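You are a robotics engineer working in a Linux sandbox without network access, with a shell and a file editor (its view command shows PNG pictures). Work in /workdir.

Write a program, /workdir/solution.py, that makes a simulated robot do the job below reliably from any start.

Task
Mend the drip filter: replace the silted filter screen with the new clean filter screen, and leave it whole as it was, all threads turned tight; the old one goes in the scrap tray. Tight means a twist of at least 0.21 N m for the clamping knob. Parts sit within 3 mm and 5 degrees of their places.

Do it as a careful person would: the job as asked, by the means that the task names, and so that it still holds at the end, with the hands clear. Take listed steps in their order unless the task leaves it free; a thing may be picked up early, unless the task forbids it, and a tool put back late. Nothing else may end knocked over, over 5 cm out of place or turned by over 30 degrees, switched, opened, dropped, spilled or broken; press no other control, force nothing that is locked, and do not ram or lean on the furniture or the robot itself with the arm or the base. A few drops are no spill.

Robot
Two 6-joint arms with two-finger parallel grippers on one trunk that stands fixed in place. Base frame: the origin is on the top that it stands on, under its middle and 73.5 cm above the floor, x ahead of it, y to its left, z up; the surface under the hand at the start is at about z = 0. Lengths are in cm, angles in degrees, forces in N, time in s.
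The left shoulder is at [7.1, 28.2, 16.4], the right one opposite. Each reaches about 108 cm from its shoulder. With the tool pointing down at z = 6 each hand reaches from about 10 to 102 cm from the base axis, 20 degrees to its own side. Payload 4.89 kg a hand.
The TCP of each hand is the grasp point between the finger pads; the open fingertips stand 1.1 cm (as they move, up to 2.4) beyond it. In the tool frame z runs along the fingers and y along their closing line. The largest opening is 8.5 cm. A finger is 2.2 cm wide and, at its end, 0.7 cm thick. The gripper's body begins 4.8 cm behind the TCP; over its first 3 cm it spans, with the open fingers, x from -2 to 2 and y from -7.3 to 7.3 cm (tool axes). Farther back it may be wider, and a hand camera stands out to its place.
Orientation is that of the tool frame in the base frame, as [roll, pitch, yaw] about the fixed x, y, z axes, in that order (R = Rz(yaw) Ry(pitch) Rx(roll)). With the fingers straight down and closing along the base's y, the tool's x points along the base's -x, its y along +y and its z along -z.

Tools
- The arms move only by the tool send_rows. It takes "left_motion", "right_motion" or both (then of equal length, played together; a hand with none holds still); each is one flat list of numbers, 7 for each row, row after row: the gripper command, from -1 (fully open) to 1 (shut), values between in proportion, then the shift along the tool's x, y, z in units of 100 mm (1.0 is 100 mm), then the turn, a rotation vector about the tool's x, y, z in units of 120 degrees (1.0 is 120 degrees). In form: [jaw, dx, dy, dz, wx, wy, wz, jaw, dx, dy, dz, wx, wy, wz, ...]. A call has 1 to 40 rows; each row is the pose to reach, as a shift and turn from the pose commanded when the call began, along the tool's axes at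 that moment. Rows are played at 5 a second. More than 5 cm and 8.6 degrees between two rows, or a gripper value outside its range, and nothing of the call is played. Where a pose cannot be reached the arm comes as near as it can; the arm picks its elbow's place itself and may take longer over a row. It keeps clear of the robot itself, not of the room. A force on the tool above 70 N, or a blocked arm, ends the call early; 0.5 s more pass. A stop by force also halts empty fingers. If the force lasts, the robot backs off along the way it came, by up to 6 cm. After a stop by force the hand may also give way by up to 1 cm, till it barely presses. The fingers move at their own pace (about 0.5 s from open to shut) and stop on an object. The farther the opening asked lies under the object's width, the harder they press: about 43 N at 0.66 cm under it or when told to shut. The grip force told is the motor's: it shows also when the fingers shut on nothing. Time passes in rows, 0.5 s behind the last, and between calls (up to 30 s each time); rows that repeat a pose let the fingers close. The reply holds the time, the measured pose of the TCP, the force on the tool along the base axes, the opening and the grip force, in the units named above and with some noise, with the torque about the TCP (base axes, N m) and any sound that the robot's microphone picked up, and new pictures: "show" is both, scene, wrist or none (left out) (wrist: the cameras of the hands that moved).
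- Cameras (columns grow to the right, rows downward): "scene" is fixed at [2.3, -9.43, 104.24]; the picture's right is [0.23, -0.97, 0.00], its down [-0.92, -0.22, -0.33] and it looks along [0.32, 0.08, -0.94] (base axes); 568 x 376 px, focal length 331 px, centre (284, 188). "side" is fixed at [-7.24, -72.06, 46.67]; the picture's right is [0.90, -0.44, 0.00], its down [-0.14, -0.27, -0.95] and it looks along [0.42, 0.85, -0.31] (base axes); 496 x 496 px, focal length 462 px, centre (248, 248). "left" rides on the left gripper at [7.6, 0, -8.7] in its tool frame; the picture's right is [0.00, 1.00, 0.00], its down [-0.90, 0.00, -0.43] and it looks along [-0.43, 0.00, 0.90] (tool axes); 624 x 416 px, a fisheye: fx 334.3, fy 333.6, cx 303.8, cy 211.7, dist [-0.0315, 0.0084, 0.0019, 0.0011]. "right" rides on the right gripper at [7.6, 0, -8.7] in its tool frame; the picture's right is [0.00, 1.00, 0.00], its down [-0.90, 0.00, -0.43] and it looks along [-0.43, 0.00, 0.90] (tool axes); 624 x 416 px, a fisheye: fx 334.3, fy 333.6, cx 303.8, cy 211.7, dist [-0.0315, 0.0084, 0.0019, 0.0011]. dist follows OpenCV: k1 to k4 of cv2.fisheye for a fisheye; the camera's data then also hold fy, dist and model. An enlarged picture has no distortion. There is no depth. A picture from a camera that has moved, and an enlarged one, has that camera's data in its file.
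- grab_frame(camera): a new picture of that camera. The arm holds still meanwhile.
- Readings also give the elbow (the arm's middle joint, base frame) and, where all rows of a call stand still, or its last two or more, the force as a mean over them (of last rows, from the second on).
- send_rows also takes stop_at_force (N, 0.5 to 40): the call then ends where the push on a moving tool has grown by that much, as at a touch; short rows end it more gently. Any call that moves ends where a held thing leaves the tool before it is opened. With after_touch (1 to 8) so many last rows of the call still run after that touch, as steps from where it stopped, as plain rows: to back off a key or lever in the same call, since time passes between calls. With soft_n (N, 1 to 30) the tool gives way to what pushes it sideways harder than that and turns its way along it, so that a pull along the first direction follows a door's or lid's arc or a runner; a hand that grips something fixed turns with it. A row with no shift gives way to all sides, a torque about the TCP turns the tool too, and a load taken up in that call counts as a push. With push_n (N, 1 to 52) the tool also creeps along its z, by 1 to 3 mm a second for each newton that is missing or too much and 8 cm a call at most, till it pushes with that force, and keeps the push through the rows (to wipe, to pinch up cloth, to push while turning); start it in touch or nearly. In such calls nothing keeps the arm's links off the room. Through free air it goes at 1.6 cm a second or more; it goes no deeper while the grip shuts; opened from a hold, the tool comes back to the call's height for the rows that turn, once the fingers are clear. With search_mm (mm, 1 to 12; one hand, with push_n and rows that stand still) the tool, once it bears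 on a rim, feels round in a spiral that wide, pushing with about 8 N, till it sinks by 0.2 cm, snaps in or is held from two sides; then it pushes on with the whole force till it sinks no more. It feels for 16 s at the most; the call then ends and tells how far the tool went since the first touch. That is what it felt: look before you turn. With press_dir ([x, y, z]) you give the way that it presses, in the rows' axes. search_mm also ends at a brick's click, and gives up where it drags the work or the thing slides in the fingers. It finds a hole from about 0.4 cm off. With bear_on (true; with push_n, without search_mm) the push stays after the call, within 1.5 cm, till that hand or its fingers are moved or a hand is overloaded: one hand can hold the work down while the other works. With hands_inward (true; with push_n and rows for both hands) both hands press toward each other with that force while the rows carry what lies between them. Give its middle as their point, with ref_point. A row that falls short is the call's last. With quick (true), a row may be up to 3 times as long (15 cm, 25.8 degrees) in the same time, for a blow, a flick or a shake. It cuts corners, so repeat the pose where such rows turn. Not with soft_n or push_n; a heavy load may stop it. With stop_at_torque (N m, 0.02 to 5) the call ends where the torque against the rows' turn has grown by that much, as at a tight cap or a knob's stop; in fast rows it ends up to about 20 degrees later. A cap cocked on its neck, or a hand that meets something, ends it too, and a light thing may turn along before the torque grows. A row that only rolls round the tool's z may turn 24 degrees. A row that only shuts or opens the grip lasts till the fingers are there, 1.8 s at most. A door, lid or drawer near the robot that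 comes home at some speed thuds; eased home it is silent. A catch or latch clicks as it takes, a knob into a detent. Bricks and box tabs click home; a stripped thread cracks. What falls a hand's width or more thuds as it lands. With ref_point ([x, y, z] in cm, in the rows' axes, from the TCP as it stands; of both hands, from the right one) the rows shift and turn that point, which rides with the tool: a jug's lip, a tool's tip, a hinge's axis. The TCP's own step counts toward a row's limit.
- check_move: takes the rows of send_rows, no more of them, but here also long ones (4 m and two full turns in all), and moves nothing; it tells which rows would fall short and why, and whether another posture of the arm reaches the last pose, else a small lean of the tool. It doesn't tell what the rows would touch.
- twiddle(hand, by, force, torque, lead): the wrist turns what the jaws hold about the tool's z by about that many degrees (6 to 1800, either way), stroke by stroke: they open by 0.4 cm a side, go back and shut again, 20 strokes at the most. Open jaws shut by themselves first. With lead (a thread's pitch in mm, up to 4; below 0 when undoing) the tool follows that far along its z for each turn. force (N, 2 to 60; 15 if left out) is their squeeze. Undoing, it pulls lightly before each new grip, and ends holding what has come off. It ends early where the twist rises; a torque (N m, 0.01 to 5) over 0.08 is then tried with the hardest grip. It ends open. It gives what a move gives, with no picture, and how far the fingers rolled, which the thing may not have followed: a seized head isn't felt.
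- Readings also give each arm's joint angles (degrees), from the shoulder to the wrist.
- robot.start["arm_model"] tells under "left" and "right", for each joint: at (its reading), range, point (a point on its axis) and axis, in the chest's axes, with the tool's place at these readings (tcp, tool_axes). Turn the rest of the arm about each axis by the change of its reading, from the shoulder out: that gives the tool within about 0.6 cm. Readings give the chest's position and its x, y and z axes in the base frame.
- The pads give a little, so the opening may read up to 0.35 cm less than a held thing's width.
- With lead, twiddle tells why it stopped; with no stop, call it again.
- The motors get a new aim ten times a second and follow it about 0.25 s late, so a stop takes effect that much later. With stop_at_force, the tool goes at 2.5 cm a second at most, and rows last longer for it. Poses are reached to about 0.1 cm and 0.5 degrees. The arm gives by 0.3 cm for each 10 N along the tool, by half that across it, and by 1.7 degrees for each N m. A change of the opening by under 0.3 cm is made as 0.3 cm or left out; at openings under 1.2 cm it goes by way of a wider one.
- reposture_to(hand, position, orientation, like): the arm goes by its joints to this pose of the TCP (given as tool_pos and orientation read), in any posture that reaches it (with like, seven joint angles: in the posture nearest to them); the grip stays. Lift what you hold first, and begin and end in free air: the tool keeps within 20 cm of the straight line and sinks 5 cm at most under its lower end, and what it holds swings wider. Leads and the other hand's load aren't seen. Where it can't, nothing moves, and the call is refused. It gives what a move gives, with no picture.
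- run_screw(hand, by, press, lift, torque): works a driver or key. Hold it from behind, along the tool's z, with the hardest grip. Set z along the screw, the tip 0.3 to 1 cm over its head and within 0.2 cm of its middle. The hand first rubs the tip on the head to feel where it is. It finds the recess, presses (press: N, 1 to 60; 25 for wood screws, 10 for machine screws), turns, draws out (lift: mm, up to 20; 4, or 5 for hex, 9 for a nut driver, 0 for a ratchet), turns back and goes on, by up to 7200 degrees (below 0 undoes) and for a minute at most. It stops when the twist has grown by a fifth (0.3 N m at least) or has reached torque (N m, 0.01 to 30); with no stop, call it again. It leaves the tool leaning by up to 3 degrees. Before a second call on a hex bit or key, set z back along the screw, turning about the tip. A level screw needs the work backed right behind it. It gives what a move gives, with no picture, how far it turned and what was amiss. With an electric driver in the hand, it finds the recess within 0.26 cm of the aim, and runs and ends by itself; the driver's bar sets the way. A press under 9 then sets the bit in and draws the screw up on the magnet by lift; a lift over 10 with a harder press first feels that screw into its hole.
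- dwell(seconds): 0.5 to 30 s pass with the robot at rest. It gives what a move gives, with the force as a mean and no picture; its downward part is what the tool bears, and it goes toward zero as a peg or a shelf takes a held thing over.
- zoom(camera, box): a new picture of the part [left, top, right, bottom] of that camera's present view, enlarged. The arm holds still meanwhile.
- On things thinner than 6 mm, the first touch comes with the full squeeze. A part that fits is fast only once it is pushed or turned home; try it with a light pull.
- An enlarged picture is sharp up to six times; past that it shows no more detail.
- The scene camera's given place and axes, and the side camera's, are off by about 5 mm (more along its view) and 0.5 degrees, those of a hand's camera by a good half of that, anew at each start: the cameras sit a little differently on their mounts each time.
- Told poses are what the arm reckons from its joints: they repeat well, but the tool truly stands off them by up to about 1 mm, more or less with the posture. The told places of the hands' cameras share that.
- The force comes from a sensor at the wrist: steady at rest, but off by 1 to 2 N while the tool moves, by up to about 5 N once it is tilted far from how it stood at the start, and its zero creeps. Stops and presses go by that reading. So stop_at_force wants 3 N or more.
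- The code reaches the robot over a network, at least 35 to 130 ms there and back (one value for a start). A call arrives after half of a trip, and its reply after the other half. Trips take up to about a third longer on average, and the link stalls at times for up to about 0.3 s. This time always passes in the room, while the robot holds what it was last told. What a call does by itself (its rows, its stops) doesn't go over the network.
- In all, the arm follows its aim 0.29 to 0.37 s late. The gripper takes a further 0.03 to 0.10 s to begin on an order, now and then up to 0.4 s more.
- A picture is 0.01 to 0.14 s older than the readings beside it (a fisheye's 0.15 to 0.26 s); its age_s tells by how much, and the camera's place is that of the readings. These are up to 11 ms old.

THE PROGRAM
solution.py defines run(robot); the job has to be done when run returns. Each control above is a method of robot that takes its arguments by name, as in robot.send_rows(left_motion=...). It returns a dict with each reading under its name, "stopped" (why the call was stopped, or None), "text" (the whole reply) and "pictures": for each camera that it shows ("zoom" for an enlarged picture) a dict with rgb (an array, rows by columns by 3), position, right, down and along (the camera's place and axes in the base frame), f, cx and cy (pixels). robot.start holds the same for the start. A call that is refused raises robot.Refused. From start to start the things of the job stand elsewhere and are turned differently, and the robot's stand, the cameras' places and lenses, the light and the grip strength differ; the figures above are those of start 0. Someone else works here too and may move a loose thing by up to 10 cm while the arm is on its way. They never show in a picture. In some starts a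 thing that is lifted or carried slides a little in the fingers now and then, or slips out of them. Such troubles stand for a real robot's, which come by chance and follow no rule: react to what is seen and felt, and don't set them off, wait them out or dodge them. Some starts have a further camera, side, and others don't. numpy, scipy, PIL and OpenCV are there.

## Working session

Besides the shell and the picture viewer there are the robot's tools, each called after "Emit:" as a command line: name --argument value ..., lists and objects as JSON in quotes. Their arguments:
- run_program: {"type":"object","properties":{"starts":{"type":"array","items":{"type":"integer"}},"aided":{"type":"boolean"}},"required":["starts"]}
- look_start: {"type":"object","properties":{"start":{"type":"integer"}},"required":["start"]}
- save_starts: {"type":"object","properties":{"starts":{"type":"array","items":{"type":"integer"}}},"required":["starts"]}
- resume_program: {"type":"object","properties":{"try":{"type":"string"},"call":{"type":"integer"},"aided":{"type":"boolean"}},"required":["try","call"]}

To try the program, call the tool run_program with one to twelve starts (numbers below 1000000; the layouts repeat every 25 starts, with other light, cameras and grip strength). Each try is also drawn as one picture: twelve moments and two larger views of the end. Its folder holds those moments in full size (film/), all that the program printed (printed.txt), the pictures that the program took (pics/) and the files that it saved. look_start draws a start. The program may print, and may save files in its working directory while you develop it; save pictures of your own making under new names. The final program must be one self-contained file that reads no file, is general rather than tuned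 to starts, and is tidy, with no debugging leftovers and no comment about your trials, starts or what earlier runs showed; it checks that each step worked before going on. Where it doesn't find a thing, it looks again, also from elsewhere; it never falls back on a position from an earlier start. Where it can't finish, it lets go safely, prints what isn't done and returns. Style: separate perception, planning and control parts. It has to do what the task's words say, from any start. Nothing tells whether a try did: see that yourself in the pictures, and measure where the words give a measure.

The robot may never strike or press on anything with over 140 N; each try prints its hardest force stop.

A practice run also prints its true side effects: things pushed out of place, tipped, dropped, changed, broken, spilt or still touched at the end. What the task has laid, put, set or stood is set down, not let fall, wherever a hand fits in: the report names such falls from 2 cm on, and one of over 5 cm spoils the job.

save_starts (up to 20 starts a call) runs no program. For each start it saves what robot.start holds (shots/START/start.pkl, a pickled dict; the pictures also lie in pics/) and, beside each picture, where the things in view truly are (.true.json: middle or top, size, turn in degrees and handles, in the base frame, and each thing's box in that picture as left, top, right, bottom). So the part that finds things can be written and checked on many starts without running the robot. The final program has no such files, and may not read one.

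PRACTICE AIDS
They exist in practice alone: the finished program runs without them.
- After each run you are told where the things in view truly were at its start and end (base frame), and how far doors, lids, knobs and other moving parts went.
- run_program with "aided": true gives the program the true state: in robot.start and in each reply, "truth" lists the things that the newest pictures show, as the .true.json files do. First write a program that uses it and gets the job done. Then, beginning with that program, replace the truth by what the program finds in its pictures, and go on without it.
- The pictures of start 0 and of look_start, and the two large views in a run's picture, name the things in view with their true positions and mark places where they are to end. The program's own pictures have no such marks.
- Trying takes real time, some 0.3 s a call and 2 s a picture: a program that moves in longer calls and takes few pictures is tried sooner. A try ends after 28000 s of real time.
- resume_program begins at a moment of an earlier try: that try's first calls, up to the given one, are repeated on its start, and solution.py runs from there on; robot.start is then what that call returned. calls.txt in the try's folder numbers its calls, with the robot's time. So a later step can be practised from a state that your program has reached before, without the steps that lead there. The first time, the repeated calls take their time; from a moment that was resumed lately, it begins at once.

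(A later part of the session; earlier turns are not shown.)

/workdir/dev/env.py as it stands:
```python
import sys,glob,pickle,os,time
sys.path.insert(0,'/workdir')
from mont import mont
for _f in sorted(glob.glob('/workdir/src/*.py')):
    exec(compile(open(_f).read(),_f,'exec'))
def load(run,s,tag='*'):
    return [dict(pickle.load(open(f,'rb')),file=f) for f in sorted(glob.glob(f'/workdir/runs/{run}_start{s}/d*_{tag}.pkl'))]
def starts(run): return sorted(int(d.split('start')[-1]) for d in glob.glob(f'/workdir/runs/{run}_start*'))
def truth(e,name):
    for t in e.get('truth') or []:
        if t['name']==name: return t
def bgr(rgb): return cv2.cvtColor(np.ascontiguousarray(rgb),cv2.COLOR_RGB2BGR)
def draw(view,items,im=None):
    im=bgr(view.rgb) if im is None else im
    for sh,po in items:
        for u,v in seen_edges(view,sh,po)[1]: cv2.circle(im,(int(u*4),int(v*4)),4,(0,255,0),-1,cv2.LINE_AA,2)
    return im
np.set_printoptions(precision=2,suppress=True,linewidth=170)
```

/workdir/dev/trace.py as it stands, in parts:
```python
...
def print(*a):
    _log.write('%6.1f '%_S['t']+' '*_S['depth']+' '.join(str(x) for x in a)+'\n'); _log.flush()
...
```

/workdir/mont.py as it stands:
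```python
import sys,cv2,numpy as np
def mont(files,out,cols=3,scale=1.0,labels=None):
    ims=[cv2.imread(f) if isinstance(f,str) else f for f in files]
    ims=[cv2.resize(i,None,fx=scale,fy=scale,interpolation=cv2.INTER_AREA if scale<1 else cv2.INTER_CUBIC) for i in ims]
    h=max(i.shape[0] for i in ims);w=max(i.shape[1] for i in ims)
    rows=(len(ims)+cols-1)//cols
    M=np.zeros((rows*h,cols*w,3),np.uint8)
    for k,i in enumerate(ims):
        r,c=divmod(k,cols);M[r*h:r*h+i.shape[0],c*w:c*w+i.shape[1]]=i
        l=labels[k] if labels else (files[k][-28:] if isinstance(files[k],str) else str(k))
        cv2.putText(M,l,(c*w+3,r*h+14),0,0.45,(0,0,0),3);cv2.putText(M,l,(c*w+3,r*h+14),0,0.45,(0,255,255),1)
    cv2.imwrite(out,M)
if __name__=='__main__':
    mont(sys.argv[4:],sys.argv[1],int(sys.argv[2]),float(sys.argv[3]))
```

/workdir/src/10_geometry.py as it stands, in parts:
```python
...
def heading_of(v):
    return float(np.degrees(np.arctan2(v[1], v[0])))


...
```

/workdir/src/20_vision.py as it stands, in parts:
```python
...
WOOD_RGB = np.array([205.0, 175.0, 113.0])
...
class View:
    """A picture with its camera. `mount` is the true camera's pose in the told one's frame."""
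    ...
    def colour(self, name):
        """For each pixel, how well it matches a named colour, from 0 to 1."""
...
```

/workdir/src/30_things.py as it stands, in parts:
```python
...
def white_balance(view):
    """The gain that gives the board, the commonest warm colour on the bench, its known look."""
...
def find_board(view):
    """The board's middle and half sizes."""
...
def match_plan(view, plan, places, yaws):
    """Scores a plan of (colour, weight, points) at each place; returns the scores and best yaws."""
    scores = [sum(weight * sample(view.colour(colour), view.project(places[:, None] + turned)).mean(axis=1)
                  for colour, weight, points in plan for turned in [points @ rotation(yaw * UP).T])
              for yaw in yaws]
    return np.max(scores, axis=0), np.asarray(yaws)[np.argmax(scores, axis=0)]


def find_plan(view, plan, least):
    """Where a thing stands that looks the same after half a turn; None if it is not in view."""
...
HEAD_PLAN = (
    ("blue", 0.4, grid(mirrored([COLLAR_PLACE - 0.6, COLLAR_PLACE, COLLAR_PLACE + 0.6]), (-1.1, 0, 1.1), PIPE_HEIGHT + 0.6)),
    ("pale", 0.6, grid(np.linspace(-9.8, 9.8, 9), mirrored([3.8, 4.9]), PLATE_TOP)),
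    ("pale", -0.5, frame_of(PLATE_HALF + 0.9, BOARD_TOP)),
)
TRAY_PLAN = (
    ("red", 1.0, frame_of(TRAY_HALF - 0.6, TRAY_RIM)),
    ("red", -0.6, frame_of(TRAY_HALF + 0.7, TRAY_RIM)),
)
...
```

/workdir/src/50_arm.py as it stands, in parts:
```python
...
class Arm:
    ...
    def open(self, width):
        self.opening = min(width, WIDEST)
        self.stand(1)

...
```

Emit:
resume_program --try "025_start213" --call 524 --aided true

```text
start 213: the program ran to its end; ended at 961 s after 111 calls; force stops 0; side effects: none; picture: runs/027_start213/film.png
truly, at the start (base frame, cm): filter head middle [38.4, 8.5, 9.4], turned -149.0 degrees; clean filter screen middle [21.1, -6.6, 4.9], turned 153.0 degrees; filter housing middle [38.4, 8.5, 11.6], turned -149.0 degrees; clamping knob middle [38.4, 8.5, 17.5], turned -149.0 degrees; filter scrap top [41.9, -27.4, 1.3], turned -91.0 degrees; drip filter leaflet middle [64.6, -9.3, 13.3], turned -89.0 degrees; scrap tray middle [41.9, -27.4, 2.2], turned -91.0 degrees
truly, at the end (base frame, cm): filter head middle [38.4, 8.5, 9.4], turned -149.0 degrees; filter housing middle [38.5, 8.5, 11.6], turned -155.0 degrees; clamping knob middle [38.4, 8.5, 17.5], turned 160.0 degrees; silted filter screen middle [41.0, -26.2, 5.3], turned -148.0 degrees; filter scrap top [41.9, -27.4, 1.3], turned -91.0 degrees; filter parts board middle [35.5, 3.7, 0.5], turned -91.0 degrees; drip filter leaflet middle [64.6, -9.3, 13.3], turned -89.0 degrees; scrap tray middle [41.9, -27.4, 2.2], turned -91.0 degrees
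open -0.006 sd 0.005
shut 0.02 sd 0.07 [102.0]
tighten 0.3: 0.04/0.06 [102.0] | 0.6: 0.07/0.09 [102.0] | 0.9: -0.09/-0.11 [102.0] | 1.2: 0.34/0.07 [102.0] | 1.5: 0.27/0.07 [102.0] | 1.8: 0.40/0.02 [102.0] | 2.1: 0.32/0.26 [102.0] | 2.4: 0.03/-0.07 [101.0] | 2.7: 0.43/0.36 [101.0] | 3.0: 0.38/0.14 [101.0]
undo -0: -0.31/-0.08 [103.0] | -3: -0.09/0.00 [105.0] | -6: -0.31/-0.15 [108.0] | -9: -0.24/-0.09 [111.0] | -12: -0.21/-0.13 [114.0] | -15: -0.15/-0.05 [118.0] | -21: -0.06/-0.04 [124.0] | -27: -0.06/-0.05 [130.0] | -33: -0.02/-0.03 [136.0] | -39: -0.02/-0.02 [142.0] | -45: -0.03/-0.02 [148.0] | -51: -0.06/-0.04 [154.0] | -57: -0.03/-0.03 [160.0]
```

```bash
cd /workdir && cp dev/solution_025.py solution.py && md5sum solution.py
```

```text
40753df6b2c50452f49ef7005f1eb16b  solution.py
```

View /workdir/v/inner025b.png

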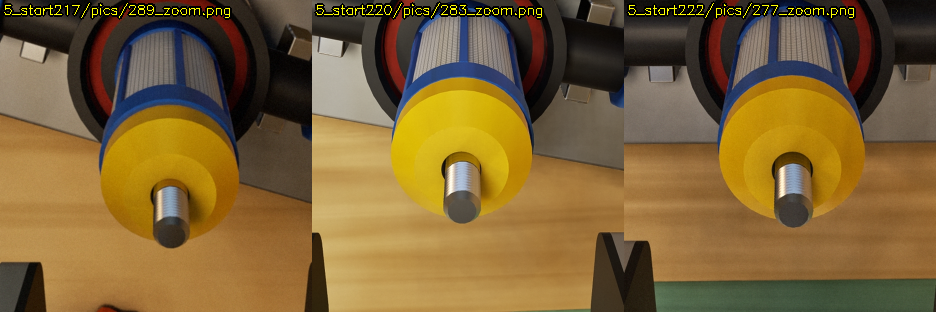

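```bash
cd /workdir && cmp solution.py dev/solution_025.py && cmp solution.py runs/025_start212/solution.py && echo same
```

```text
same
```

Emit:
run_program --starts '[324,325,326,327,328,329,330,331,332,333,334,335]'

```text
start 324: the program ran to its end; ended at 618 s after 370 calls; force stops 0; side effects: none; picture: runs/028_start324/film.png
truly, at the start (base frame, cm): filter head middle [30.9, 7.0, 9.4], turned -94.0 degrees; clean filter screen middle [20.0, -5.6, 4.9], turned 64.0 degrees; filter housing middle [30.9, 7.0, 11.6], turned -94.0 degrees; clamping knob middle [30.9, 7.0, 17.5], turned -94.0 degrees; filter scrap top [42.6, -20.2, 1.3], turned -89.0 degrees; drip filter leaflet middle [64.3, -6.8, 13.3], turned -90.0 degrees; scrap tray middle [42.6, -20.2, 2.2], turned -89.0 degrees; filter parts board middle [35.2, 10.7, 0.5], turned -89.0 degrees
truly, at the end (base frame, cm): filter head middle [30.9, 7.0, 9.4], turned -94.0 degrees; clean filter screen middle [30.9, 7.0, 10.4], turned 64.0 degrees; filter housing middle [30.9, 7.0, 11.5], turned -94.0 degrees; clamping knob middle [30.9, 7.0, 17.5], turned -178.0 degrees; silted filter screen middle [42.5, -20.2, 5.3], turned -92.0 degrees; filter scrap top [42.6, -20.2, 1.3], turned -89.0 degrees; filter parts board middle [35.2, 10.7, 0.5], turned -89.0 degrees
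Done: clear the other arm away.
Done: find the things.
Done: calibrate the camera.
Done: take off the clamping knob.
Done: take off the housing.
Done: take off the pressure cone.
Done: put the silted screen in the scrap tray.
Done: fit the clean screen.
Done: fit the pressure cone.
Done: fit the housing.
Done: screw the clamping knob tight.
Done: see that the silted screen is still in the tray.
The filter is mended.

start 325: the program ran to its end; ended at 611 s after 373 calls; force stops 0; side effects: none; picture: runs/028_start325/film.png
truly, at the start (base frame, cm): filter head middle [39.1, 14.5, 9.4], turned -86.0 degrees; clean filter screen middle [19.8, -7.5, 4.9], turned 162.0 degrees; filter housing middle [39.1, 14.5, 11.6], turned -86.0 degrees; clamping knob middle [39.1, 14.5, 17.5], turned -86.0 degrees; filter scrap top [33.1, -8.4, 1.3], turned 10.0 degrees; drip filter leaflet middle [64.4, -6.6, 13.3], turned -90.0 degrees; scrap tray middle [33.1, -8.4, 2.2], turned 10.0 degrees
truly, at the end (base frame, cm): filter head middle [39.0, 14.5, 9.4], turned -86.0 degrees; clean filter screen middle [39.1, 14.5, 10.4], turned 168.0 degrees; filter housing middle [39.1, 14.4, 11.5], turned -89.0 degrees; clamping knob middle [39.0, 14.5, 17.5], turned -112.0 degrees; silted filter screen middle [32.9, -8.6, 5.3], turned -87.0 degrees; filter scrap top [33.1, -8.4, 1.3], turned 10.0 degrees; filter parts board middle [35.1, 11.7, 0.5], turned -88.0 degrees
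Done: clear the other arm away.
Done: find the things.
Done: calibrate the camera.
Done: take off the clamping knob.
Done: take off the housing.
Done: take off the pressure cone.
Done: put the silted screen in the scrap tray.
Done: fit the clean screen.
Done: fit the pressure cone.
Done: fit the housing.
Done: screw the clamping knob tight.
Done: see that the silted screen is still in the tray.
The filter is mended.

start 326: the program ran to its end; ended at 610 s after 374 calls; force stops 0; side effects: none; picture: runs/028_start326/film.png
truly, at the start (base frame, cm): filter head middle [36.9, 17.5, 9.4], turned -116.0 degrees; clean filter screen middle [22.7, -3.9, 4.9], turned -148.0 degrees; filter housing middle [36.9, 17.5, 11.6], turned -116.0 degrees; clamping knob middle [36.9, 17.5, 17.5], turned -116.0 degrees; filter scrap top [43.0, -19.9, 1.3], turned -86.0 degrees; drip filter leaflet middle [64.3, -6.8, 13.3], turned -90.0 degrees; scrap tray middle [43.0, -19.9, 2.2], turned -86.0 degrees; basil seed tin lid middle [66.0, 59.2, 1.8], turned 95.0 degrees
truly, at the end (base frame, cm): filter head middle [36.8, 17.5, 9.4], turned -116.0 degrees; clean filter screen middle [36.9, 17.4, 10.4], turned -147.0 degrees; filter housing middle [36.8, 17.5, 11.5], turned -116.0 degrees; clamping knob middle [36.8, 17.5, 17.5], turned -115.0 degrees; silted filter screen middle [42.9, -20.0, 5.3], turned -117.0 degrees; filter scrap top [43.0, -19.9, 1.3], turned -86.0 degrees; filter parts board middle [33.9, 10.6, 0.5], turned -86.0 degrees
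Done: clear the other arm away.
Done: find the things.
Done: calibrate the camera.
Done: take off the clamping knob.
Done: take off the housing.
Done: take off the pressure cone.
Done: put the silted screen in the scrap tray.
Done: fit the clean screen.
Done: fit the pressure cone.
Done: fit the housing.
Done: screw the clamping knob tight.
Done: see that the silted screen is still in the tray.
The filter is mended.

start 327: the program ran to its end; ended at 587 s after 357 calls; force stops 0; side effects: none; picture: runs/028_start327/film.png
truly, at the start (base frame, cm): filter head middle [28.3, 11.9, 9.4], turned -57.0 degrees; clean filter screen middle [28.7, -15.2, 4.9], turned -167.0 degrees; filter housing middle [28.3, 11.9, 11.6], turned -57.0 degrees; clamping knob middle [28.3, 11.9, 17.5], turned -57.0 degrees; filter scrap top [40.1, -21.2, 1.3], turned -90.0 degrees; drip filter leaflet middle [63.0, -1.9, 13.3], turned -92.0 degrees; scrap tray middle [40.1, -21.2, 2.2], turned -90.0 degrees
truly, at the end (base frame, cm): filter head middle [28.3, 12.0, 9.4], turned -57.0 degrees; clean filter screen middle [28.3, 11.9, 10.4], turned -174.0 degrees; filter housing middle [28.3, 11.9, 11.5], turned -57.0 degrees; clamping knob middle [28.3, 12.0, 17.5], turned -85.0 degrees; silted filter screen middle [40.0, -21.4, 5.3], turned -56.0 degrees; filter scrap top [40.1, -21.2, 1.3], turned -90.0 degrees; filter parts board middle [32.8, 9.7, 0.5], turned -90.0 degrees
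Done: clear the other arm away.
Done: find the things.
Done: calibrate the camera.
Done: take off the clamping knob.
Done: take off the housing.
Done: take off the pressure cone.
Done: put the silted screen in the scrap tray.
Done: fit the clean screen.
Done: fit the pressure cone.
Done: fit the housing.
Done: screw the clamping knob tight.
Done: see that the silted screen is still in the tray.
The filter is mended.

start 328: the program ran to its end; ended at 704 s after 433 calls; force stops 0; side effects: none; picture: runs/028_start328/film.png
truly, at the start (base frame, cm): filter head middle [26.5, 12.3, 9.4], turned -94.0 degrees; clean filter screen middle [20.8, -11.0, 4.9], turned -18.0 degrees; filter housing middle [26.5, 12.3, 11.6], turned -94.0 degrees; clamping knob middle [26.5, 12.3, 17.5], turned -94.0 degrees; filter scrap top [39.6, -21.2, 1.3], turned -91.0 degrees; drip filter leaflet middle [64.5, -9.1, 13.3], turned -89.0 degrees; scrap tray middle [39.6, -21.2, 2.2], turned -91.0 degrees
truly, at the end (base frame, cm): filter head middle [26.4, 12.4, 9.4], turned -94.0 degrees; clean filter screen middle [26.4, 12.3, 10.4], turned -18.0 degrees; filter housing middle [26.5, 12.3, 11.5], turned -93.0 degrees; clamping knob middle [26.4, 12.4, 17.5], turned -85.0 degrees; silted filter screen middle [39.5, -21.4, 5.3], turned -89.0 degrees; filter scrap top [39.6, -21.2, 1.3], turned -91.0 degrees; filter parts board middle [33.3, 10.0, 0.5], turned -91.0 degrees
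Done: clear the other arm away.
Done: find the things.
Done: calibrate the camera.
Done: take off the clamping knob.
Done: take off the housing.
While trying to take off the pressure cone: the part slipped out of the fingers.
Done: take off the pressure cone.
Done: put the silted screen in the scrap tray.
Done: fit the clean screen.
Done: fit the pressure cone.
While trying to fit the housing: the housing is no longer where it was.
Done: fit the housing.
Done: screw the clamping knob tight.
Done: see that the silted screen is still in the tray.
The filter is mended.

start 329: the program ran to its end; ended at 596 s after 368 calls; force stops 0; side effects: none; picture: runs/028_start329/film.png
truly, at the start (base frame, cm): filter head middle [36.3, 17.2, 9.4], turned -104.0 degrees; clean filter screen middle [30.0, -2.9, 4.9], turned 134.0 degrees; filter housing middle [36.3, 17.2, 11.6], turned -104.0 degrees; clamping knob middle [36.3, 17.2, 17.5], turned -104.0 degrees; filter scrap top [18.9, -3.0, 1.3], turned 2.0 degrees; drip filter leaflet middle [63.1, -7.3, 13.3], turned -90.0 degrees; basil seed tin lid middle [66.0, 59.2, 1.8], turned 95.0 degrees; basil seed tin middle [66.0, 59.2, 1.0], turned 95.0 degrees
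truly, at the end (base frame, cm): filter head middle [36.3, 17.3, 9.4], turned -104.0 degrees; clean filter screen middle [36.3, 17.2, 10.4], turned 136.0 degrees; filter housing middle [36.3, 17.2, 11.5], turned -111.0 degrees; clamping knob middle [36.3, 17.3, 17.5], turned -115.0 degrees; silted filter screen middle [18.8, -3.2, 5.3], turned -103.0 degrees; filter parts board middle [32.7, 13.8, 0.5], turned -89.0 degrees
Done: clear the other arm away.
Done: find the things.
Done: calibrate the camera.
Done: take off the clamping knob.
Done: take off the housing.
Done: take off the pressure cone.
Done: put the silted screen in the scrap tray.
Done: fit the clean screen.
Done: fit the pressure cone.
Done: fit the housing.
Done: screw the clamping knob tight.
Done: see that the silted screen is still in the tray.
The filter is mended.

start 330: the program ran to its end; ended at 1332 s after 1225 calls; force stops 0; side effects: none; picture: runs/028_start330/film.png
truly, at the start (base frame, cm): filter head middle [34.2, 12.0, 9.4], turned -64.0 degrees; clean filter screen middle [18.9, -15.8, 4.9], turned -33.0 degrees; filter housing middle [34.2, 12.0, 11.6], turned -64.0 degrees; clamping knob middle [34.2, 12.0, 17.5], turned -64.0 degrees; filter scrap top [42.2, -22.3, 1.3], turned -89.0 degrees; drip filter leaflet middle [64.9, -7.7, 13.3], turned -90.0 degrees; scrap tray middle [42.2, -22.3, 2.2], turned -89.0 degrees
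truly, at the end (base frame, cm): filter head middle [34.2, 12.0, 9.4], turned -64.0 degrees; clean filter screen middle [18.9, -15.8, 4.9], turned -33.0 degrees; pressure cone middle [45.9, 24.2, 1.7], turned 26.0 degrees; filter housing middle [45.8, 46.2, 6.1], turned -65.0 degrees; clamping knob middle [45.8, 36.2, 1.7], turned -180.0 degrees; silted filter screen middle [42.1, -22.4, 5.3], turned -64.0 degrees; filter scrap top [42.2, -22.3, 1.3], turned -89.0 degrees; filter parts board middle [34.6, 8.5, 0.5], turned -89.0 degrees
take off the pressure cone: there is no free place on the board.
While trying to take off the pressure cone: there is no free place on the board.
While trying to take off the pressure cone: there is no free place on the board.
While trying to take off the pressure cone: there is no free place on the board.
While trying to take off the pressure cone: there is no free place on the board.
Done: take off the pressure cone.
Done: put the silted screen in the scrap tray.
While trying to fit the clean screen: the left hand was stopped: stopped in row 8 (left hand): the arm was blocked (forearm on something outside); the commanded pose is now the measured one.
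While trying to fit the clean screen: the left hand was stopped: stopped in row 2 (left hand): the arm was blocked (forearm on something outside); the commanded pose is now the measured one.
While trying to fit the clean screen: the left hand was stopped: stopped in row 2 (left hand): the arm was blocked (forearm on something outside); the commanded pose is now the measured one.
While trying to fit the clean screen: the left hand was stopped: stopped in row 2 (left hand): the arm was blocked (forearm on something outside); the commanded pose is now the measured one.
While trying to fit the clean screen: the left hand was stopped: stopped in row 2 (left hand): the arm was blocked (forearm on something outside); the commanded pose is now the measured one.
While trying to fit the clean screen: the left hand was stopped: stopped in row 2 (left hand): the arm was blocked (forearm on something outside); the commanded pose is now the measured one.
While trying to fit the clean screen: the left hand was stopped: stopped in row 2 (left hand): the arm was blocked (forearm on something outside); the commanded pose is now the measured one.
While trying to fit the clean screen: the left hand was stopped: stopped in row 2 (left hand): the arm was blocked (forearm on something outside); the commanded pose is now the measured one.
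While trying to fit the clean screen: the left hand was stopped: stopped in row 2 (left hand): the arm was blocked (forearm on something outside); the commanded pose is now the measured one.
While trying to fit the clean screen: the left hand was stopped: stopped in row 2 (left hand): the arm was blocked; the commanded pose is now the measured one.
Not done: fit the clean screen; fit the pressure cone; fit the housing; screw the clamping knob tight; see that the silted screen is still in the tray

start 331: the program ran to its end; ended at 600 s after 356 calls; force stops 0; side effects: none; picture: runs/028_start331/film.png
truly, at the start (base frame, cm): filter head middle [25.3, 19.3, 9.4], turned -96.0 degrees; clean filter screen middle [20.2, -9.0, 4.9], turned -140.0 degrees; filter housing middle [25.3, 19.3, 11.6], turned -96.0 degrees; clamping knob middle [25.3, 19.3, 17.5], turned -96.0 degrees; filter scrap top [32.3, -5.1, 1.3], turned 74.0 degrees; drip filter leaflet middle [63.7, -10.0, 13.3], turned -91.0 degrees; basil seed tin lid middle [66.0, 59.2, 1.8], turned 95.0 degrees; scrap tray middle [32.3, -5.1, 2.2], turned 74.0 degrees; basil seed tin middle [66.0, 59.2, 1.0], turned 95.0 degrees; filter parts board middle [32.6, 17.9, 0.5], turned -91.0 degrees
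truly, at the end (base frame, cm): filter head middle [25.3, 19.3, 9.4], turned -96.0 degrees; clean filter screen middle [25.4, 19.3, 10.4], turned -134.0 degrees; filter housing middle [25.3, 19.3, 11.5], turned -96.0 degrees; clamping knob middle [25.3, 19.3, 17.5], turned -114.0 degrees; silted filter screen middle [32.3, -5.1, 5.3], turned -95.0 degrees; filter scrap top [32.4, -5.1, 1.3], turned 74.0 degrees; filter parts board middle [32.7, 18.0, 0.5], turned -91.0 degrees
Done: clear the other arm away.
Done: find the things.
Done: calibrate the camera.
Done: take off the clamping knob.
Done: take off the housing.
Done: take off the pressure cone.
Done: put the silted screen in the scrap tray.
Done: fit the clean screen.
Done: fit the pressure cone.
Done: fit the housing.
Done: screw the clamping knob tight.
Done: see that the silted screen is still in the tray.
The filter is mended.

start 332: the program ran to its end; ended at 611 s after 375 calls; force stops 0; side effects: none; picture: runs/028_start332/film.png
truly, at the start (base frame, cm): filter head middle [31.8, 8.4, 9.4], turned -124.0 degrees; clean filter screen middle [18.9, -13.4, 4.9], turned -45.0 degrees; filter housing middle [31.8, 8.4, 11.6], turned -124.0 degrees; clamping knob middle [31.8, 8.4, 17.5], turned -124.0 degrees; filter scrap top [35.2, -15.1, 1.3], turned -99.0 degrees; drip filter leaflet middle [62.8, -6.5, 13.3], turned -90.0 degrees; scrap tray middle [35.2, -15.1, 2.2], turned -99.0 degrees
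truly, at the end (base frame, cm): filter head middle [31.8, 8.3, 9.4], turned -124.0 degrees; clean filter screen middle [31.9, 8.4, 10.4], turned -45.0 degrees; filter housing middle [31.9, 8.4, 11.5], turned -124.0 degrees; clamping knob middle [31.8, 8.3, 17.5], turned -128.0 degrees; silted filter screen middle [35.2, -15.4, 5.3], turned -125.0 degrees; filter scrap top [35.2, -15.1, 1.3], turned -99.0 degrees
Done: clear the other arm away.
Done: find the things.
Done: calibrate the camera.
Done: take off the clamping knob.
Done: take off the housing.
Done: take off the pressure cone.
Done: put the silted screen in the scrap tray.
Done: fit the clean screen.
Done: fit the pressure cone.
Done: fit the housing.
Done: screw the clamping knob tight.
Done: see that the silted screen is still in the tray.
The filter is mended.

start 333: the program ran to its end; ended at 600 s after 358 calls; force stops 0; side effects: none; picture: runs/028_start333/film.png
truly, at the start (base frame, cm): filter head middle [33.7, 13.0, 9.4], turned -106.0 degrees; clean filter screen middle [19.7, -8.0, 4.9], turned 177.0 degrees; filter housing middle [33.7, 13.0, 11.6], turned -106.0 degrees; clamping knob middle [33.7, 13.0, 17.5], turned -106.0 degrees; filter scrap top [39.4, -22.8, 1.3], turned -91.0 degrees; drip filter leaflet middle [64.1, -6.5, 13.3], turned -92.0 degrees; scrap tray middle [39.4, -22.8, 2.2], turned -91.0 degrees; filter parts board middle [33.0, 8.4, 0.5], turned -91.0 degrees
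truly, at the end (base frame, cm): filter head middle [33.6, 13.0, 9.4], turned -106.0 degrees; clean filter screen middle [33.7, 13.0, 10.4], turned -179.0 degrees; filter housing middle [33.6, 13.0, 11.5], turned -107.0 degrees; clamping knob middle [33.6, 13.0, 17.5], turned -127.0 degrees; silted filter screen middle [39.2, -22.7, 5.3], turned -106.0 degrees; filter scrap top [39.4, -22.7, 1.3], turned -91.0 degrees; filter parts board middle [33.0, 8.4, 0.5], turned -91.0 degrees
Done: clear the other arm away.
Done: find the things.
Done: calibrate the camera.
Done: take off the clamping knob.
Done: take off the housing.
Done: take off the pressure cone.
Done: put the silted screen in the scrap tray.
Done: fit the clean screen.
Done: fit the pressure cone.
Done: fit the housing.
Done: screw the clamping knob tight.
Done: see that the silted screen is still in the tray.
The filter is mended.

start 334: the program ran to its end; ended at 592 s after 355 calls; force stops 0; side effects: none; picture: runs/028_start334/film.png
truly, at the start (base frame, cm): filter head middle [35.6, 2.1, 9.4], turned -140.0 degrees; clean filter screen middle [21.1, -16.3, 4.9], turned 127.0 degrees; filter housing middle [35.6, 2.1, 11.6], turned -140.0 degrees; clamping knob middle [35.6, 2.1, 17.5], turned -140.0 degrees; filter scrap top [36.4, -18.1, 1.3], turned -159.0 degrees; drip filter leaflet middle [64.3, -11.8, 13.3], turned -90.0 degrees; filter parts board middle [34.4, 5.6, 0.5], turned -88.0 degrees; scrap tray middle [36.4, -18.1, 2.2], turned -159.0 degrees
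truly, at the end (base frame, cm): filter head middle [35.6, 2.1, 9.4], turned -139.0 degrees; clean filter screen middle [35.6, 2.1, 10.4], turned 128.0 degrees; filter housing middle [35.6, 2.2, 11.5], turned -139.0 degrees; clamping knob middle [35.6, 2.1, 17.5], turned -133.0 degrees; silted filter screen middle [36.3, -18.1, 5.3], turned -135.0 degrees; filter scrap top [36.3, -18.1, 1.3], turned -159.0 degrees
Done: clear the other arm away.
Done: find the things.
Done: calibrate the camera.
Done: take off the clamping knob.
Done: take off the housing.
Done: take off the pressure cone.
Done: put the silted screen in the scrap tray.
Done: fit the clean screen.
Done: fit the pressure cone.
Done: fit the housing.
Done: screw the clamping knob tight.
Done: see that the silted screen is still in the tray.
The filter is mended.

start 335: the program ran to its end; ended at 613 s after 369 calls; force stops 0; side effects: none; picture: runs/028_start335/film.png
truly, at the start (base frame, cm): filter head middle [34.8, 6.7, 9.4], turned -63.0 degrees; clean filter screen middle [18.9, -9.1, 4.9], turned -1.0 degrees; filter housing middle [34.8, 6.7, 11.6], turned -63.0 degrees; clamping knob middle [34.8, 6.7, 17.5], turned -63.0 degrees; filter scrap top [36.8, -25.8, 1.3], turned -91.0 degrees; drip filter leaflet middle [60.0, -16.7, 13.3], turned -92.0 degrees; scrap tray middle [36.8, -25.8, 2.2], turned -91.0 degrees
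truly, at the end (base frame, cm): filter head middle [34.9, 6.8, 9.4], turned -62.0 degrees; clean filter screen middle [34.9, 6.8, 10.4], turned 0.0 degrees; filter housing middle [34.9, 6.8, 11.5], turned -65.0 degrees; clamping knob middle [34.9, 6.8, 17.5], turned -83.0 degrees; silted filter screen middle [36.7, -25.9, 5.3], turned -62.0 degrees; filter scrap top [36.8, -25.8, 1.3], turned -91.0 degrees
Done: clear the other arm away.
Done: find the things.
Done: calibrate the camera.
Done: take off the clamping knob.
Done: take off the housing.
Done: take off the pressure cone.
Done: put the silted screen in the scrap tray.
Done: fit the clean screen.
Done: fit the pressure cone.
Done: fit the housing.
Done: screw the clamping knob tight.
Done: see that the silted screen is still in the tray.
The filter is mended.
```

```bash
cd /workdir && cmp solution.py dev/solution_025.py && cut -c1-150 runs/028_start330/printed.txt | head -20; ls runs/028_start330/film; ls runs/028_start330/pics/*_left.png | xargs -n1 basename | tr '\n' ' '; tail -60 runs/028_start330/calls.txt | cut -c1-200
```

```text
Done: clear the other arm away.
Done: find the things.
Done: calibrate the camera.
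While trying to take off the clamping knob: there is no free place on the board.
While trying to take off the clamping knob: there is no free place on the board.
While trying to take off the clamping knob: there is no free place on the board.
While trying to take off the clamping knob: there is no free place on the board.
Done: take off the clamping knob.
While trying to take off the housing: there is no free place on the board.
Done: take off the housing.
While trying to take off the pressure cone: there is no free place on the board.
While trying to take off the pressure cone: there is no free place on the board.
While trying to take off the pressure cone: there is no free place on the board.
While trying to take off the pressure cone: there is no free place on the board.
While trying to take off the pressure cone: there is no free place on the board.
While trying to take off the pressure cone: there is no free place on the board.
While trying to take off the pressure cone: there is no free place on the board.
While trying to take off the pressure cone: there is no free place on the board.
While trying to take off the pressure cone: there is no free place on the board.
Done: take off the pressure cone.
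00_0s.png
01_47s.png
02_83s.png
03_140s.png
04_219s.png
05_337s.png
06_464s.png
07_636s.png
08_785s.png
09_970s.png
10_1133s.png
11_1332s.png
000_left.png 009_left.png 012_left.png 016_left.png 1003_left.png 1006_left.png 1009_left.png 1012_left.png 1015_left.png 1020_left.png 1023_left.png 1027_left.png 1030_left.png 1034_left.png 1037_left.png 1040_left.png 1043_left.png 1046_left.png 1050_left.png 1053_left.png 1057_left.png 1060_left.png 1063_left.png 1066_left.png 1069_left.png 1072_left.png 1075_left.png 1078_left.png 1081_left.png 1084_left.png 1087_left.png 1090_left.png 1093_left.png 1096_left.png 1100_left.png 1103_left.png 1107_left.png 1110_left.png 1114_left.png 1117_left.png 1120_left.png 1123_left.png 1126_left.png 1129_left.png 1132_left.png 1135_left.png 1139_left.png 1144_left.png 1147_left.png 114_left.png 1150_left.png 1153_left.png 1156_left.png 1159_left.png 1164_left.png 1168_left.png 1171_left.png 1175_left.png 1178_left.png 117_left.png 1181_left.png 1184_left.png 1187_left.png 1190_left.png 1194_left.png 1197_left.png 1200_left.png 1203_left.png 1206_left.png 1209_left.png 1212_left.png 1215_left.png 121_left.png 1220_left.png 1223_left.png 1227_left.png 124_left.png 1257_left.png 1272_left.png 127_left.png 130_left.png 134_left.png 137_left.png 140_left.png 144_left.png 147_left.png 150_left.png 154_left.png 157_left.png 160_left.png 163_left.png 167_left.png 170_left.png 175_left.png 178_left.png 182_left.png 186_left.png 193_left.png 196_left.png 199_left.png 202_left.png 206_left.png 209_left.png 212_left.png 215_left.png 218_left.png 222_left.png 225_left.png 229_left.png 235_left.png 238_left.png 241_left.png 245_left.png 249_left.png 252_left.png 255_left.png 258_left.png 261_left.png 264_left.png 269_left.png 272_left.png 275_left.png 278_left.png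 281_left.png 285_left.png 288_left.png 291_left.png 294_left.png 297_left.png 300_left.png 304_left.png 307_left.png 310_left.png 313_left.png 318_left.png 322_left.png 325_left.png 328_left.png 331_left.png 334_left.png 337_left.png 342_left.png 345_left.png 348_left.png 351_left.png 354_left.png 357_left.png 360_left.png 364_left.png 367_left.png 370_left.png 375_left.png 378_left.png 382_left.png 386_left.png 389_left.png 394_left.png 397_left.png 400_left.png 403_left.png 406_left.png 412_left.png 415_left.png 421_left.png 424_left.png 427_left.png 431_left.png 434_left.png 437_left.png 440_left.png 443_left.png 446_left.png 449_left.png 452_left.png 455_left.png 459_left.png 462_left.png 465_left.png 468_left.png 499_left.png 502_left.png 505_left.png 510_left.png 514_left.png 517_left.png 520_left.png 523_left.png 527_left.png 532_left.png 535_left.png 538_left.png 541_left.png 544_left.png 547_left.png 550_left.png 555_left.png 559_left.png 562_left.png 565_left.png 570_left.png 573_left.png 576_left.png 581_left.png 588_left.png 591_left.png 594_left.png 597_left.png 600_left.png 605_left.png 608_left.png 611_left.png 616_left.png 620_left.png 623_left.png 626_left.png 629_left.png 632_left.png 635_left.png 638_left.png 642_left.png 647_left.png 650_left.png 656_left.png 681_left.png 685_left.png 688_left.png 691_left.png 694_left.png 697_left.png 701_left.png 704_left.png 707_left.png 710_left.png 714_left.png 719_left.png 723_left.png 726_left.png 729_left.png 732_left.png 735_left.png 738_left.png 742_left.png 745_left.png 750_left.png 754_left.png 757_left.png 760_left.png 764_left.png 767_left.png 770_left.png 775_left.png 778_left.png 783_left.png 786_left.png 789_left.png 792_left.png 795_left.png 800_left.png 803_left.png 809_left.png 812_left.png 815_left.png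 818_left.png 821_left.png 824_left.png 827_left.png 830_left.png 833_left.png 836_left.png 839_left.png 843_left.png 846_left.png 849_left.png 853_left.png 856_left.png 859_left.png 862_left.png 866_left.png 871_left.png 874_left.png 878_left.png 881_left.png 884_left.png 887_left.png 890_left.png 893_left.png 896_left.png 900_left.png 903_left.png 908_left.png 911_left.png 916_left.png 919_left.png 922_left.png 925_left.png 929_left.png 932_left.png 935_left.png 938_left.png 942_left.png 945_left.png 949_left.png 952_left.png 955_left.png 958_left.png 961_left.png 964_left.png 967_left.png 970_left.png 975_left.png 978_left.png 983_left.png 986_left.png 990_left.png 993_left.png 996_left.png 999_left.png 1166 1246.0 s zoom
1167 1248.8 s send_rows
1168 1251.1 s send_rows
1169 1251.2 s check_move
1170 1253.4 s send_rows
1171 1253.5 s zoom
1172 1255.2 s send_rows
1173 1258.5 s send_rows
1174 1259.6 s send_rows
1175 1261.8 s send_rows
1176 1263.8 s send_rows
1177 1265.7 s send_rows
1178 1267.0 s send_rows
1179 1267.0 s zoom
1180 1268.0 s send_rows
1181 1269.3 s send_rows
1182 1270.5 s send_rows
1183 1271.8 s send_rows
1184 1271.9 s zoom
1185 1273.3 s send_rows
1186 1277.9 s send_rows
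1187 1278.0 s zoom
1188 1280.0 s send_rows
1189 1285.9 s send_rows
1190 1287.1 s send_rows
1191 1287.2 s zoom
1192 1290.2 s send_rows
1193 1291.5 s send_rows
1194 1291.5 s grab_frame
1195 1291.9 s zoom
1196 1293.5 s send_rows
1197 1293.5 s check_move
1198 1295.8 s send_rows
1199 1295.8 s zoom
1200 1297.6 s send_rows
1201 1300.7 s send_rows
1202 1301.8 s send_rows
1203 1303.7 s send_rows
1204 1304.9 s send_rows
1205 1305.0 s zoom
1206 1306.4 s send_rows
1207 1307.7 s send_rows
1208 1309.0 s send_rows
1209 1309.0 s grab_frame
1210 1311.6 s send_rows
1211 1314.7 s send_rows
1212 1316.4 s send_rows
1213 1317.3 s send_rows
1214 1318.2 s send_rows
1215 1319.0 s send_rows
1216 1320.7 s send_rows
1217 1321.8 s send_rows
1218 1323.5 s send_rows
1219 1324.5 s send_rows
1220 1325.5 s send_rows
1221 1326.4 s send_rows
1222 1327.3 s send_rows
1223 1329.1 s send_rows
1224 1331.0 s send_rows
1225 1332.3 s send_rows
```

View /workdir/runs/028_start330/film.png

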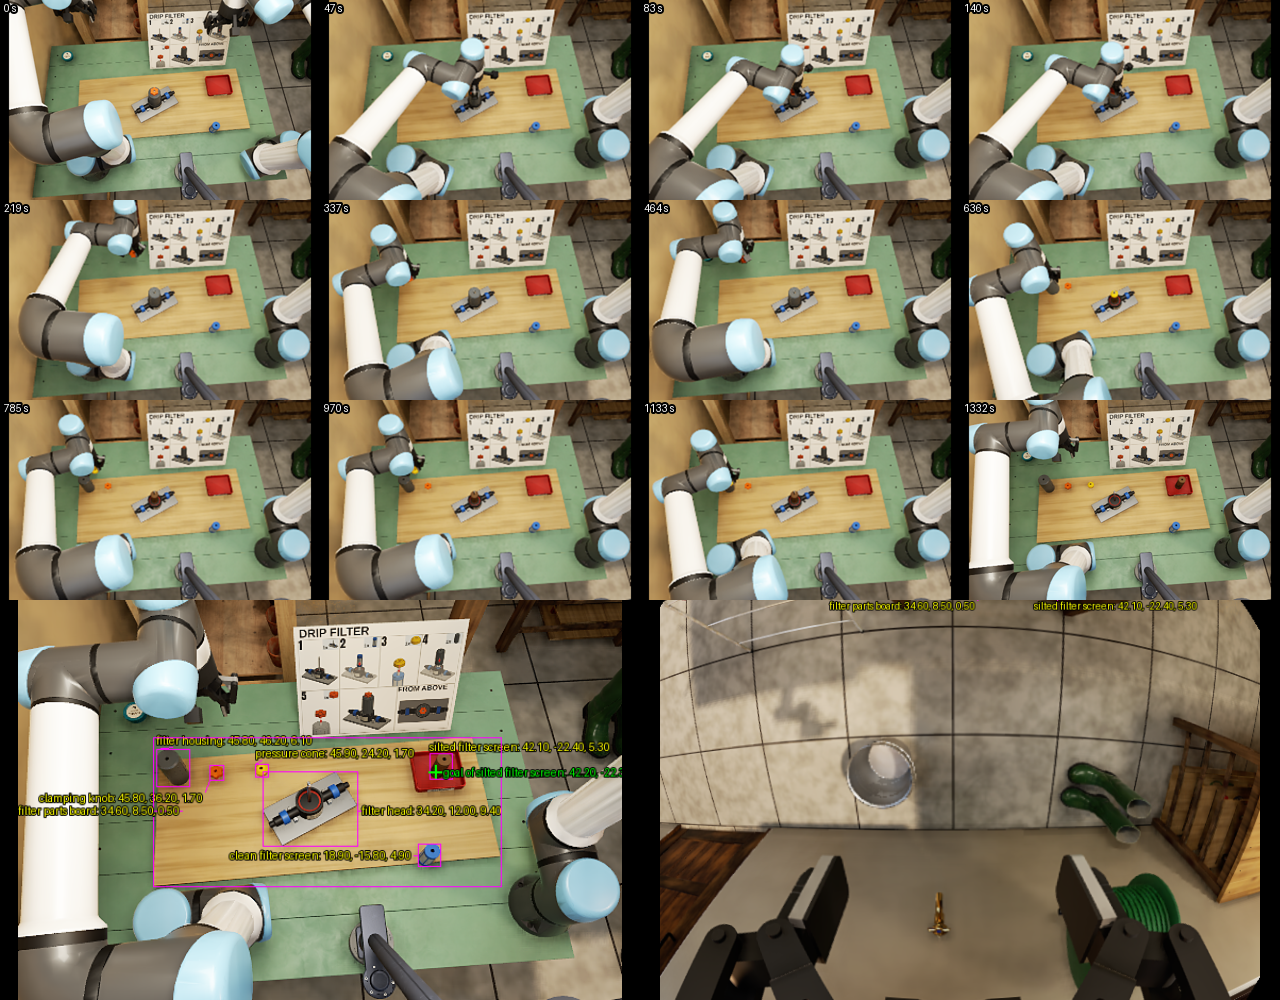

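```bash
cd /workdir && cat dev/t20.py | head -40; cat runs/028_start330/pics/009_left.json | head -c 700; python3 mont.py v/s330.png 2 1.0 runs/028_start330/pics/0{00,09,12,16}_left.png runs/028_start330/pics/12{57,72}_left.png
```

```text
exec(open('/workdir/dev/env.py').read())
import re
from multiprocessing import Pool
PARTS={p.name:p for p in (KNOB,HOUSING,CONE,CLEAN,SILTED)}
TN={'clamping knob':'clamping knob','housing':'filter housing','pressure cone':'pressure cone','clean screen':'clean filter screen','silted screen':'silted filter screen'}
def L(d,n):
    g=glob.glob(f'{d}/d{n:03d}_*'); return pickle.load(open(g[0],'rb')) if g else None
def V(e): return View(e['pic'],Pose(*e['mount']) if e['mount'] else None,e['gain'])
def bench_of(d,e):
    v1=View(L(d,1)['pic'],None,e['gain'])
    B=Bench(); B.board,B.board_half=find_board(v1); B.head=Pose(*e['head']); B.tray=find_plan(v1,TRAY_PLAN,0.8)
    lf=find_leaflet(v1,B.board.p[0]+np.abs(B.board.R[0,:2])@B.board_half-1)
    if lf is not None: B.add_leaflet(lf)
    return B
def cases(runs):
    out=[]
    for run in runs:
      for d in sorted(glob.glob(f'/workdir/runs/{run}_start*')):
        k=0
        for l in open(d+'/log.txt'):
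            m=re.search(r'sightings #(\d+) ([a-z ]+?) +(\[|true).*',l)
            if m and int(m[1])>3 and 'None' not in l and k<6: out.append((d,int(m[1]),m[2])); k+=1
    return out
def one(c):
    d,n,name=c; sh=PARTS[name]; e=L(d,n); t=truth(e,TN[name]); v=V(e); B=bench_of(d,e)
    if B.tray is None or t['centre'][2]>8: return
    pl=past_fingers(Pose(*e['tool']),8.5,B.open_ground())
    if np.linalg.norm(pl[:,:2]-t['centre'][:2],axis=1).min()>1 or not v.shows(v.project(np.array(t['centre'])),15): return
    t0=time.time(); F=sightings(v,sh,pl,lying=True); t1=time.time()
    dd=[np.linalg.norm(sh.middle(f)-t['centre']) for f in F]
    k=int(np.argmin(dd)) if dd else -1
    return '%s %s #%d %s tilt %d %s rank %d err %s %s %.1fs'%('BAD' if k<0 or dd[k]>2 else 'two' if k else '   ',d[-11:],n,name,t['tilt'],t['centre'],k,sh.middle(F[k])-t['centre'] if F else None,[sh.middle(f).round().tolist() for f in F],t1-t0)
if __name__=='__main__':
    R=[r for r in Pool(2).map(one,cases(['017','018','021'])) if r]
    for r in R:
        if r[:3]!='   ': print(r)
    print(len(R),'mean time',np.mean([float(r.split()[-1][:-1]) for r in R]))
{"position": [39.94, 6.06, 51.9], "right": [-0.0038, 1.0, 0.0007], "down": [1.0, 0.0038, -0.0009], "along": [-0.001, 0.0007, -1.0], "f": 334.3, "cx": 303.8, "cy": 211.7, "fy": 333.6, "dist": [-0.0315, 0.0084, 0.0019, 0.0011], "model": "fisheye", "age_s": 0.239}
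```

View /workdir/v/s330.png

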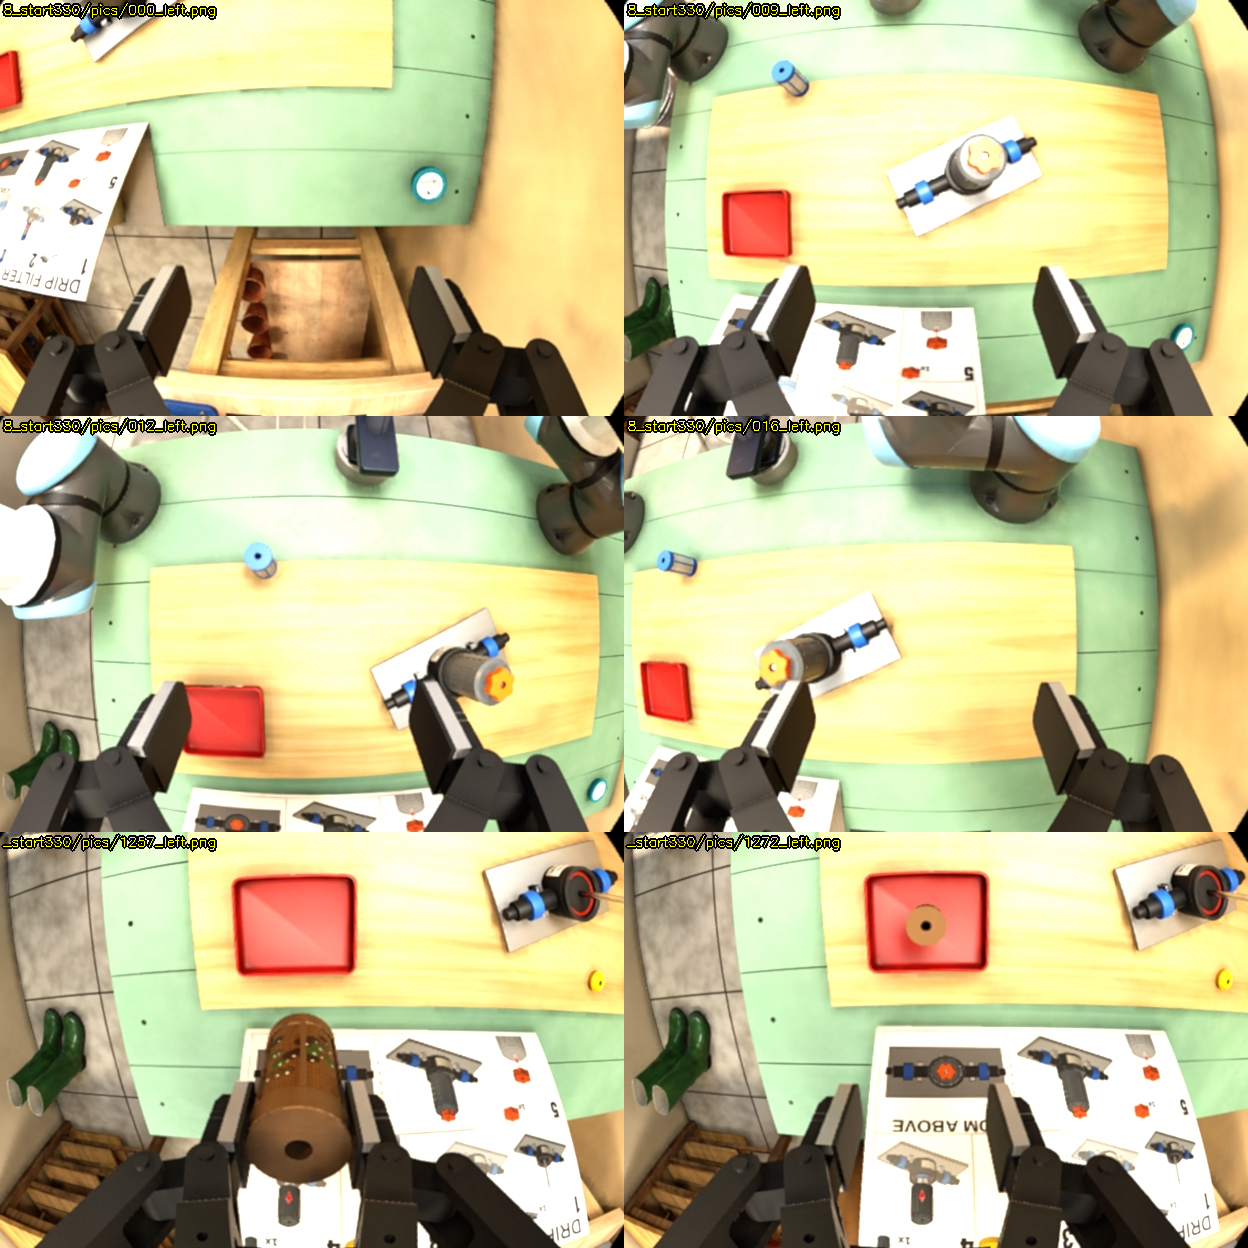

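```bash
cd /workdir && cat dev/env.py; cat > dev/t22.py <<'EOF'
exec(open('/workdir/dev/env.py').read())
import json,sys
def load(f):
    p=json.load(open(f[:-4]+'.json')); p['rgb']=cv2.imread(f)[...,::-1].copy(); return p
d=sys.argv[1]
for f in sorted(glob.glob(d+'/pics/0[01]?_left.png'))[1:]:
    v=View(load(f)); g=white_balance(v); v=View(load(f),None,g)
    print(f[-12:],'gain',g.round(2),'warm',(WOOD_RGB/g).round())
    try:
        b,h=find_board(v); print(' board',b.p.round(1),round(heading_of(b.R[:,0])),h.round(1))
    except Trouble as t: print(t)
    for nm,plan in(('head',HEAD_PLAN),('tray',TRAY_PLAN)):
        pl=find_plan(v,plan,0.0); s=match_plan(v,plan,pl.p[None],[heading_of(pl.R[:,0])])[0]; print(' ',nm,pl.p.round(1),s.round(2))
    cv2.imwrite('v/wood_%s'%f[-12:],(np.dstack([v.colour('blue'),v.colour('green'),v.colour('wood')])*255).astype(np.uint8))
EOF
python3 dev/t22.py runs/028_start330
```

```text
import sys,glob,pickle,os,time
sys.path.insert(0,'/workdir')
from mont import mont
for _f in sorted(glob.glob('/workdir/src/*.py')):
    exec(compile(open(_f).read(),_f,'exec'))
def load(run,s,tag='*'):
    return [dict(pickle.load(open(f,'rb')),file=f) for f in sorted(glob.glob(f'/workdir/runs/{run}_start{s}/d*_{tag}.pkl'))]
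def starts(run): return sorted(int(d.split('start')[-1]) for d in glob.glob(f'/workdir/runs/{run}_start*'))
def truth(e,name):
    for t in e.get('truth') or []:
        if t['name']==name: return t
def bgr(rgb): return cv2.cvtColor(np.ascontiguousarray(rgb),cv2.COLOR_RGB2BGR)
def draw(view,items,im=None):
    im=bgr(view.rgb) if im is None else im
    for sh,po in items:
        for u,v in seen_edges(view,sh,po)[1]: cv2.circle(im,(int(u*4),int(v*4)),4,(0,255,0),-1,cv2.LINE_AA,2)
    return im
np.set_printoptions(precision=2,suppress=True,linewidth=170)
009_left.png gain [0.82 0.91 1.07] warm [250. 192. 105.]
the board is not in view
  head [34.4 11.7  0. ] [0.59]
  tray [ 41.9 -22.2   0. ] [1.]
012_left.png gain [0.81 0.84 0.98] warm [252. 207. 116.]
 board [33.6 35.4  0. ] 90 [16.2 17.2]
  head [33.6 12.   0. ] [0.76]
  tray [ 42.2 -21.6   0. ] [0.49]
016_left.png gain [2.26 2.24 2.23] warm [91. 78. 51.]
the board is not in view
  head [33.8 10.6  0. ] [0.09]
  tray [ 41.7 -21.2   0. ] [0.63]
```

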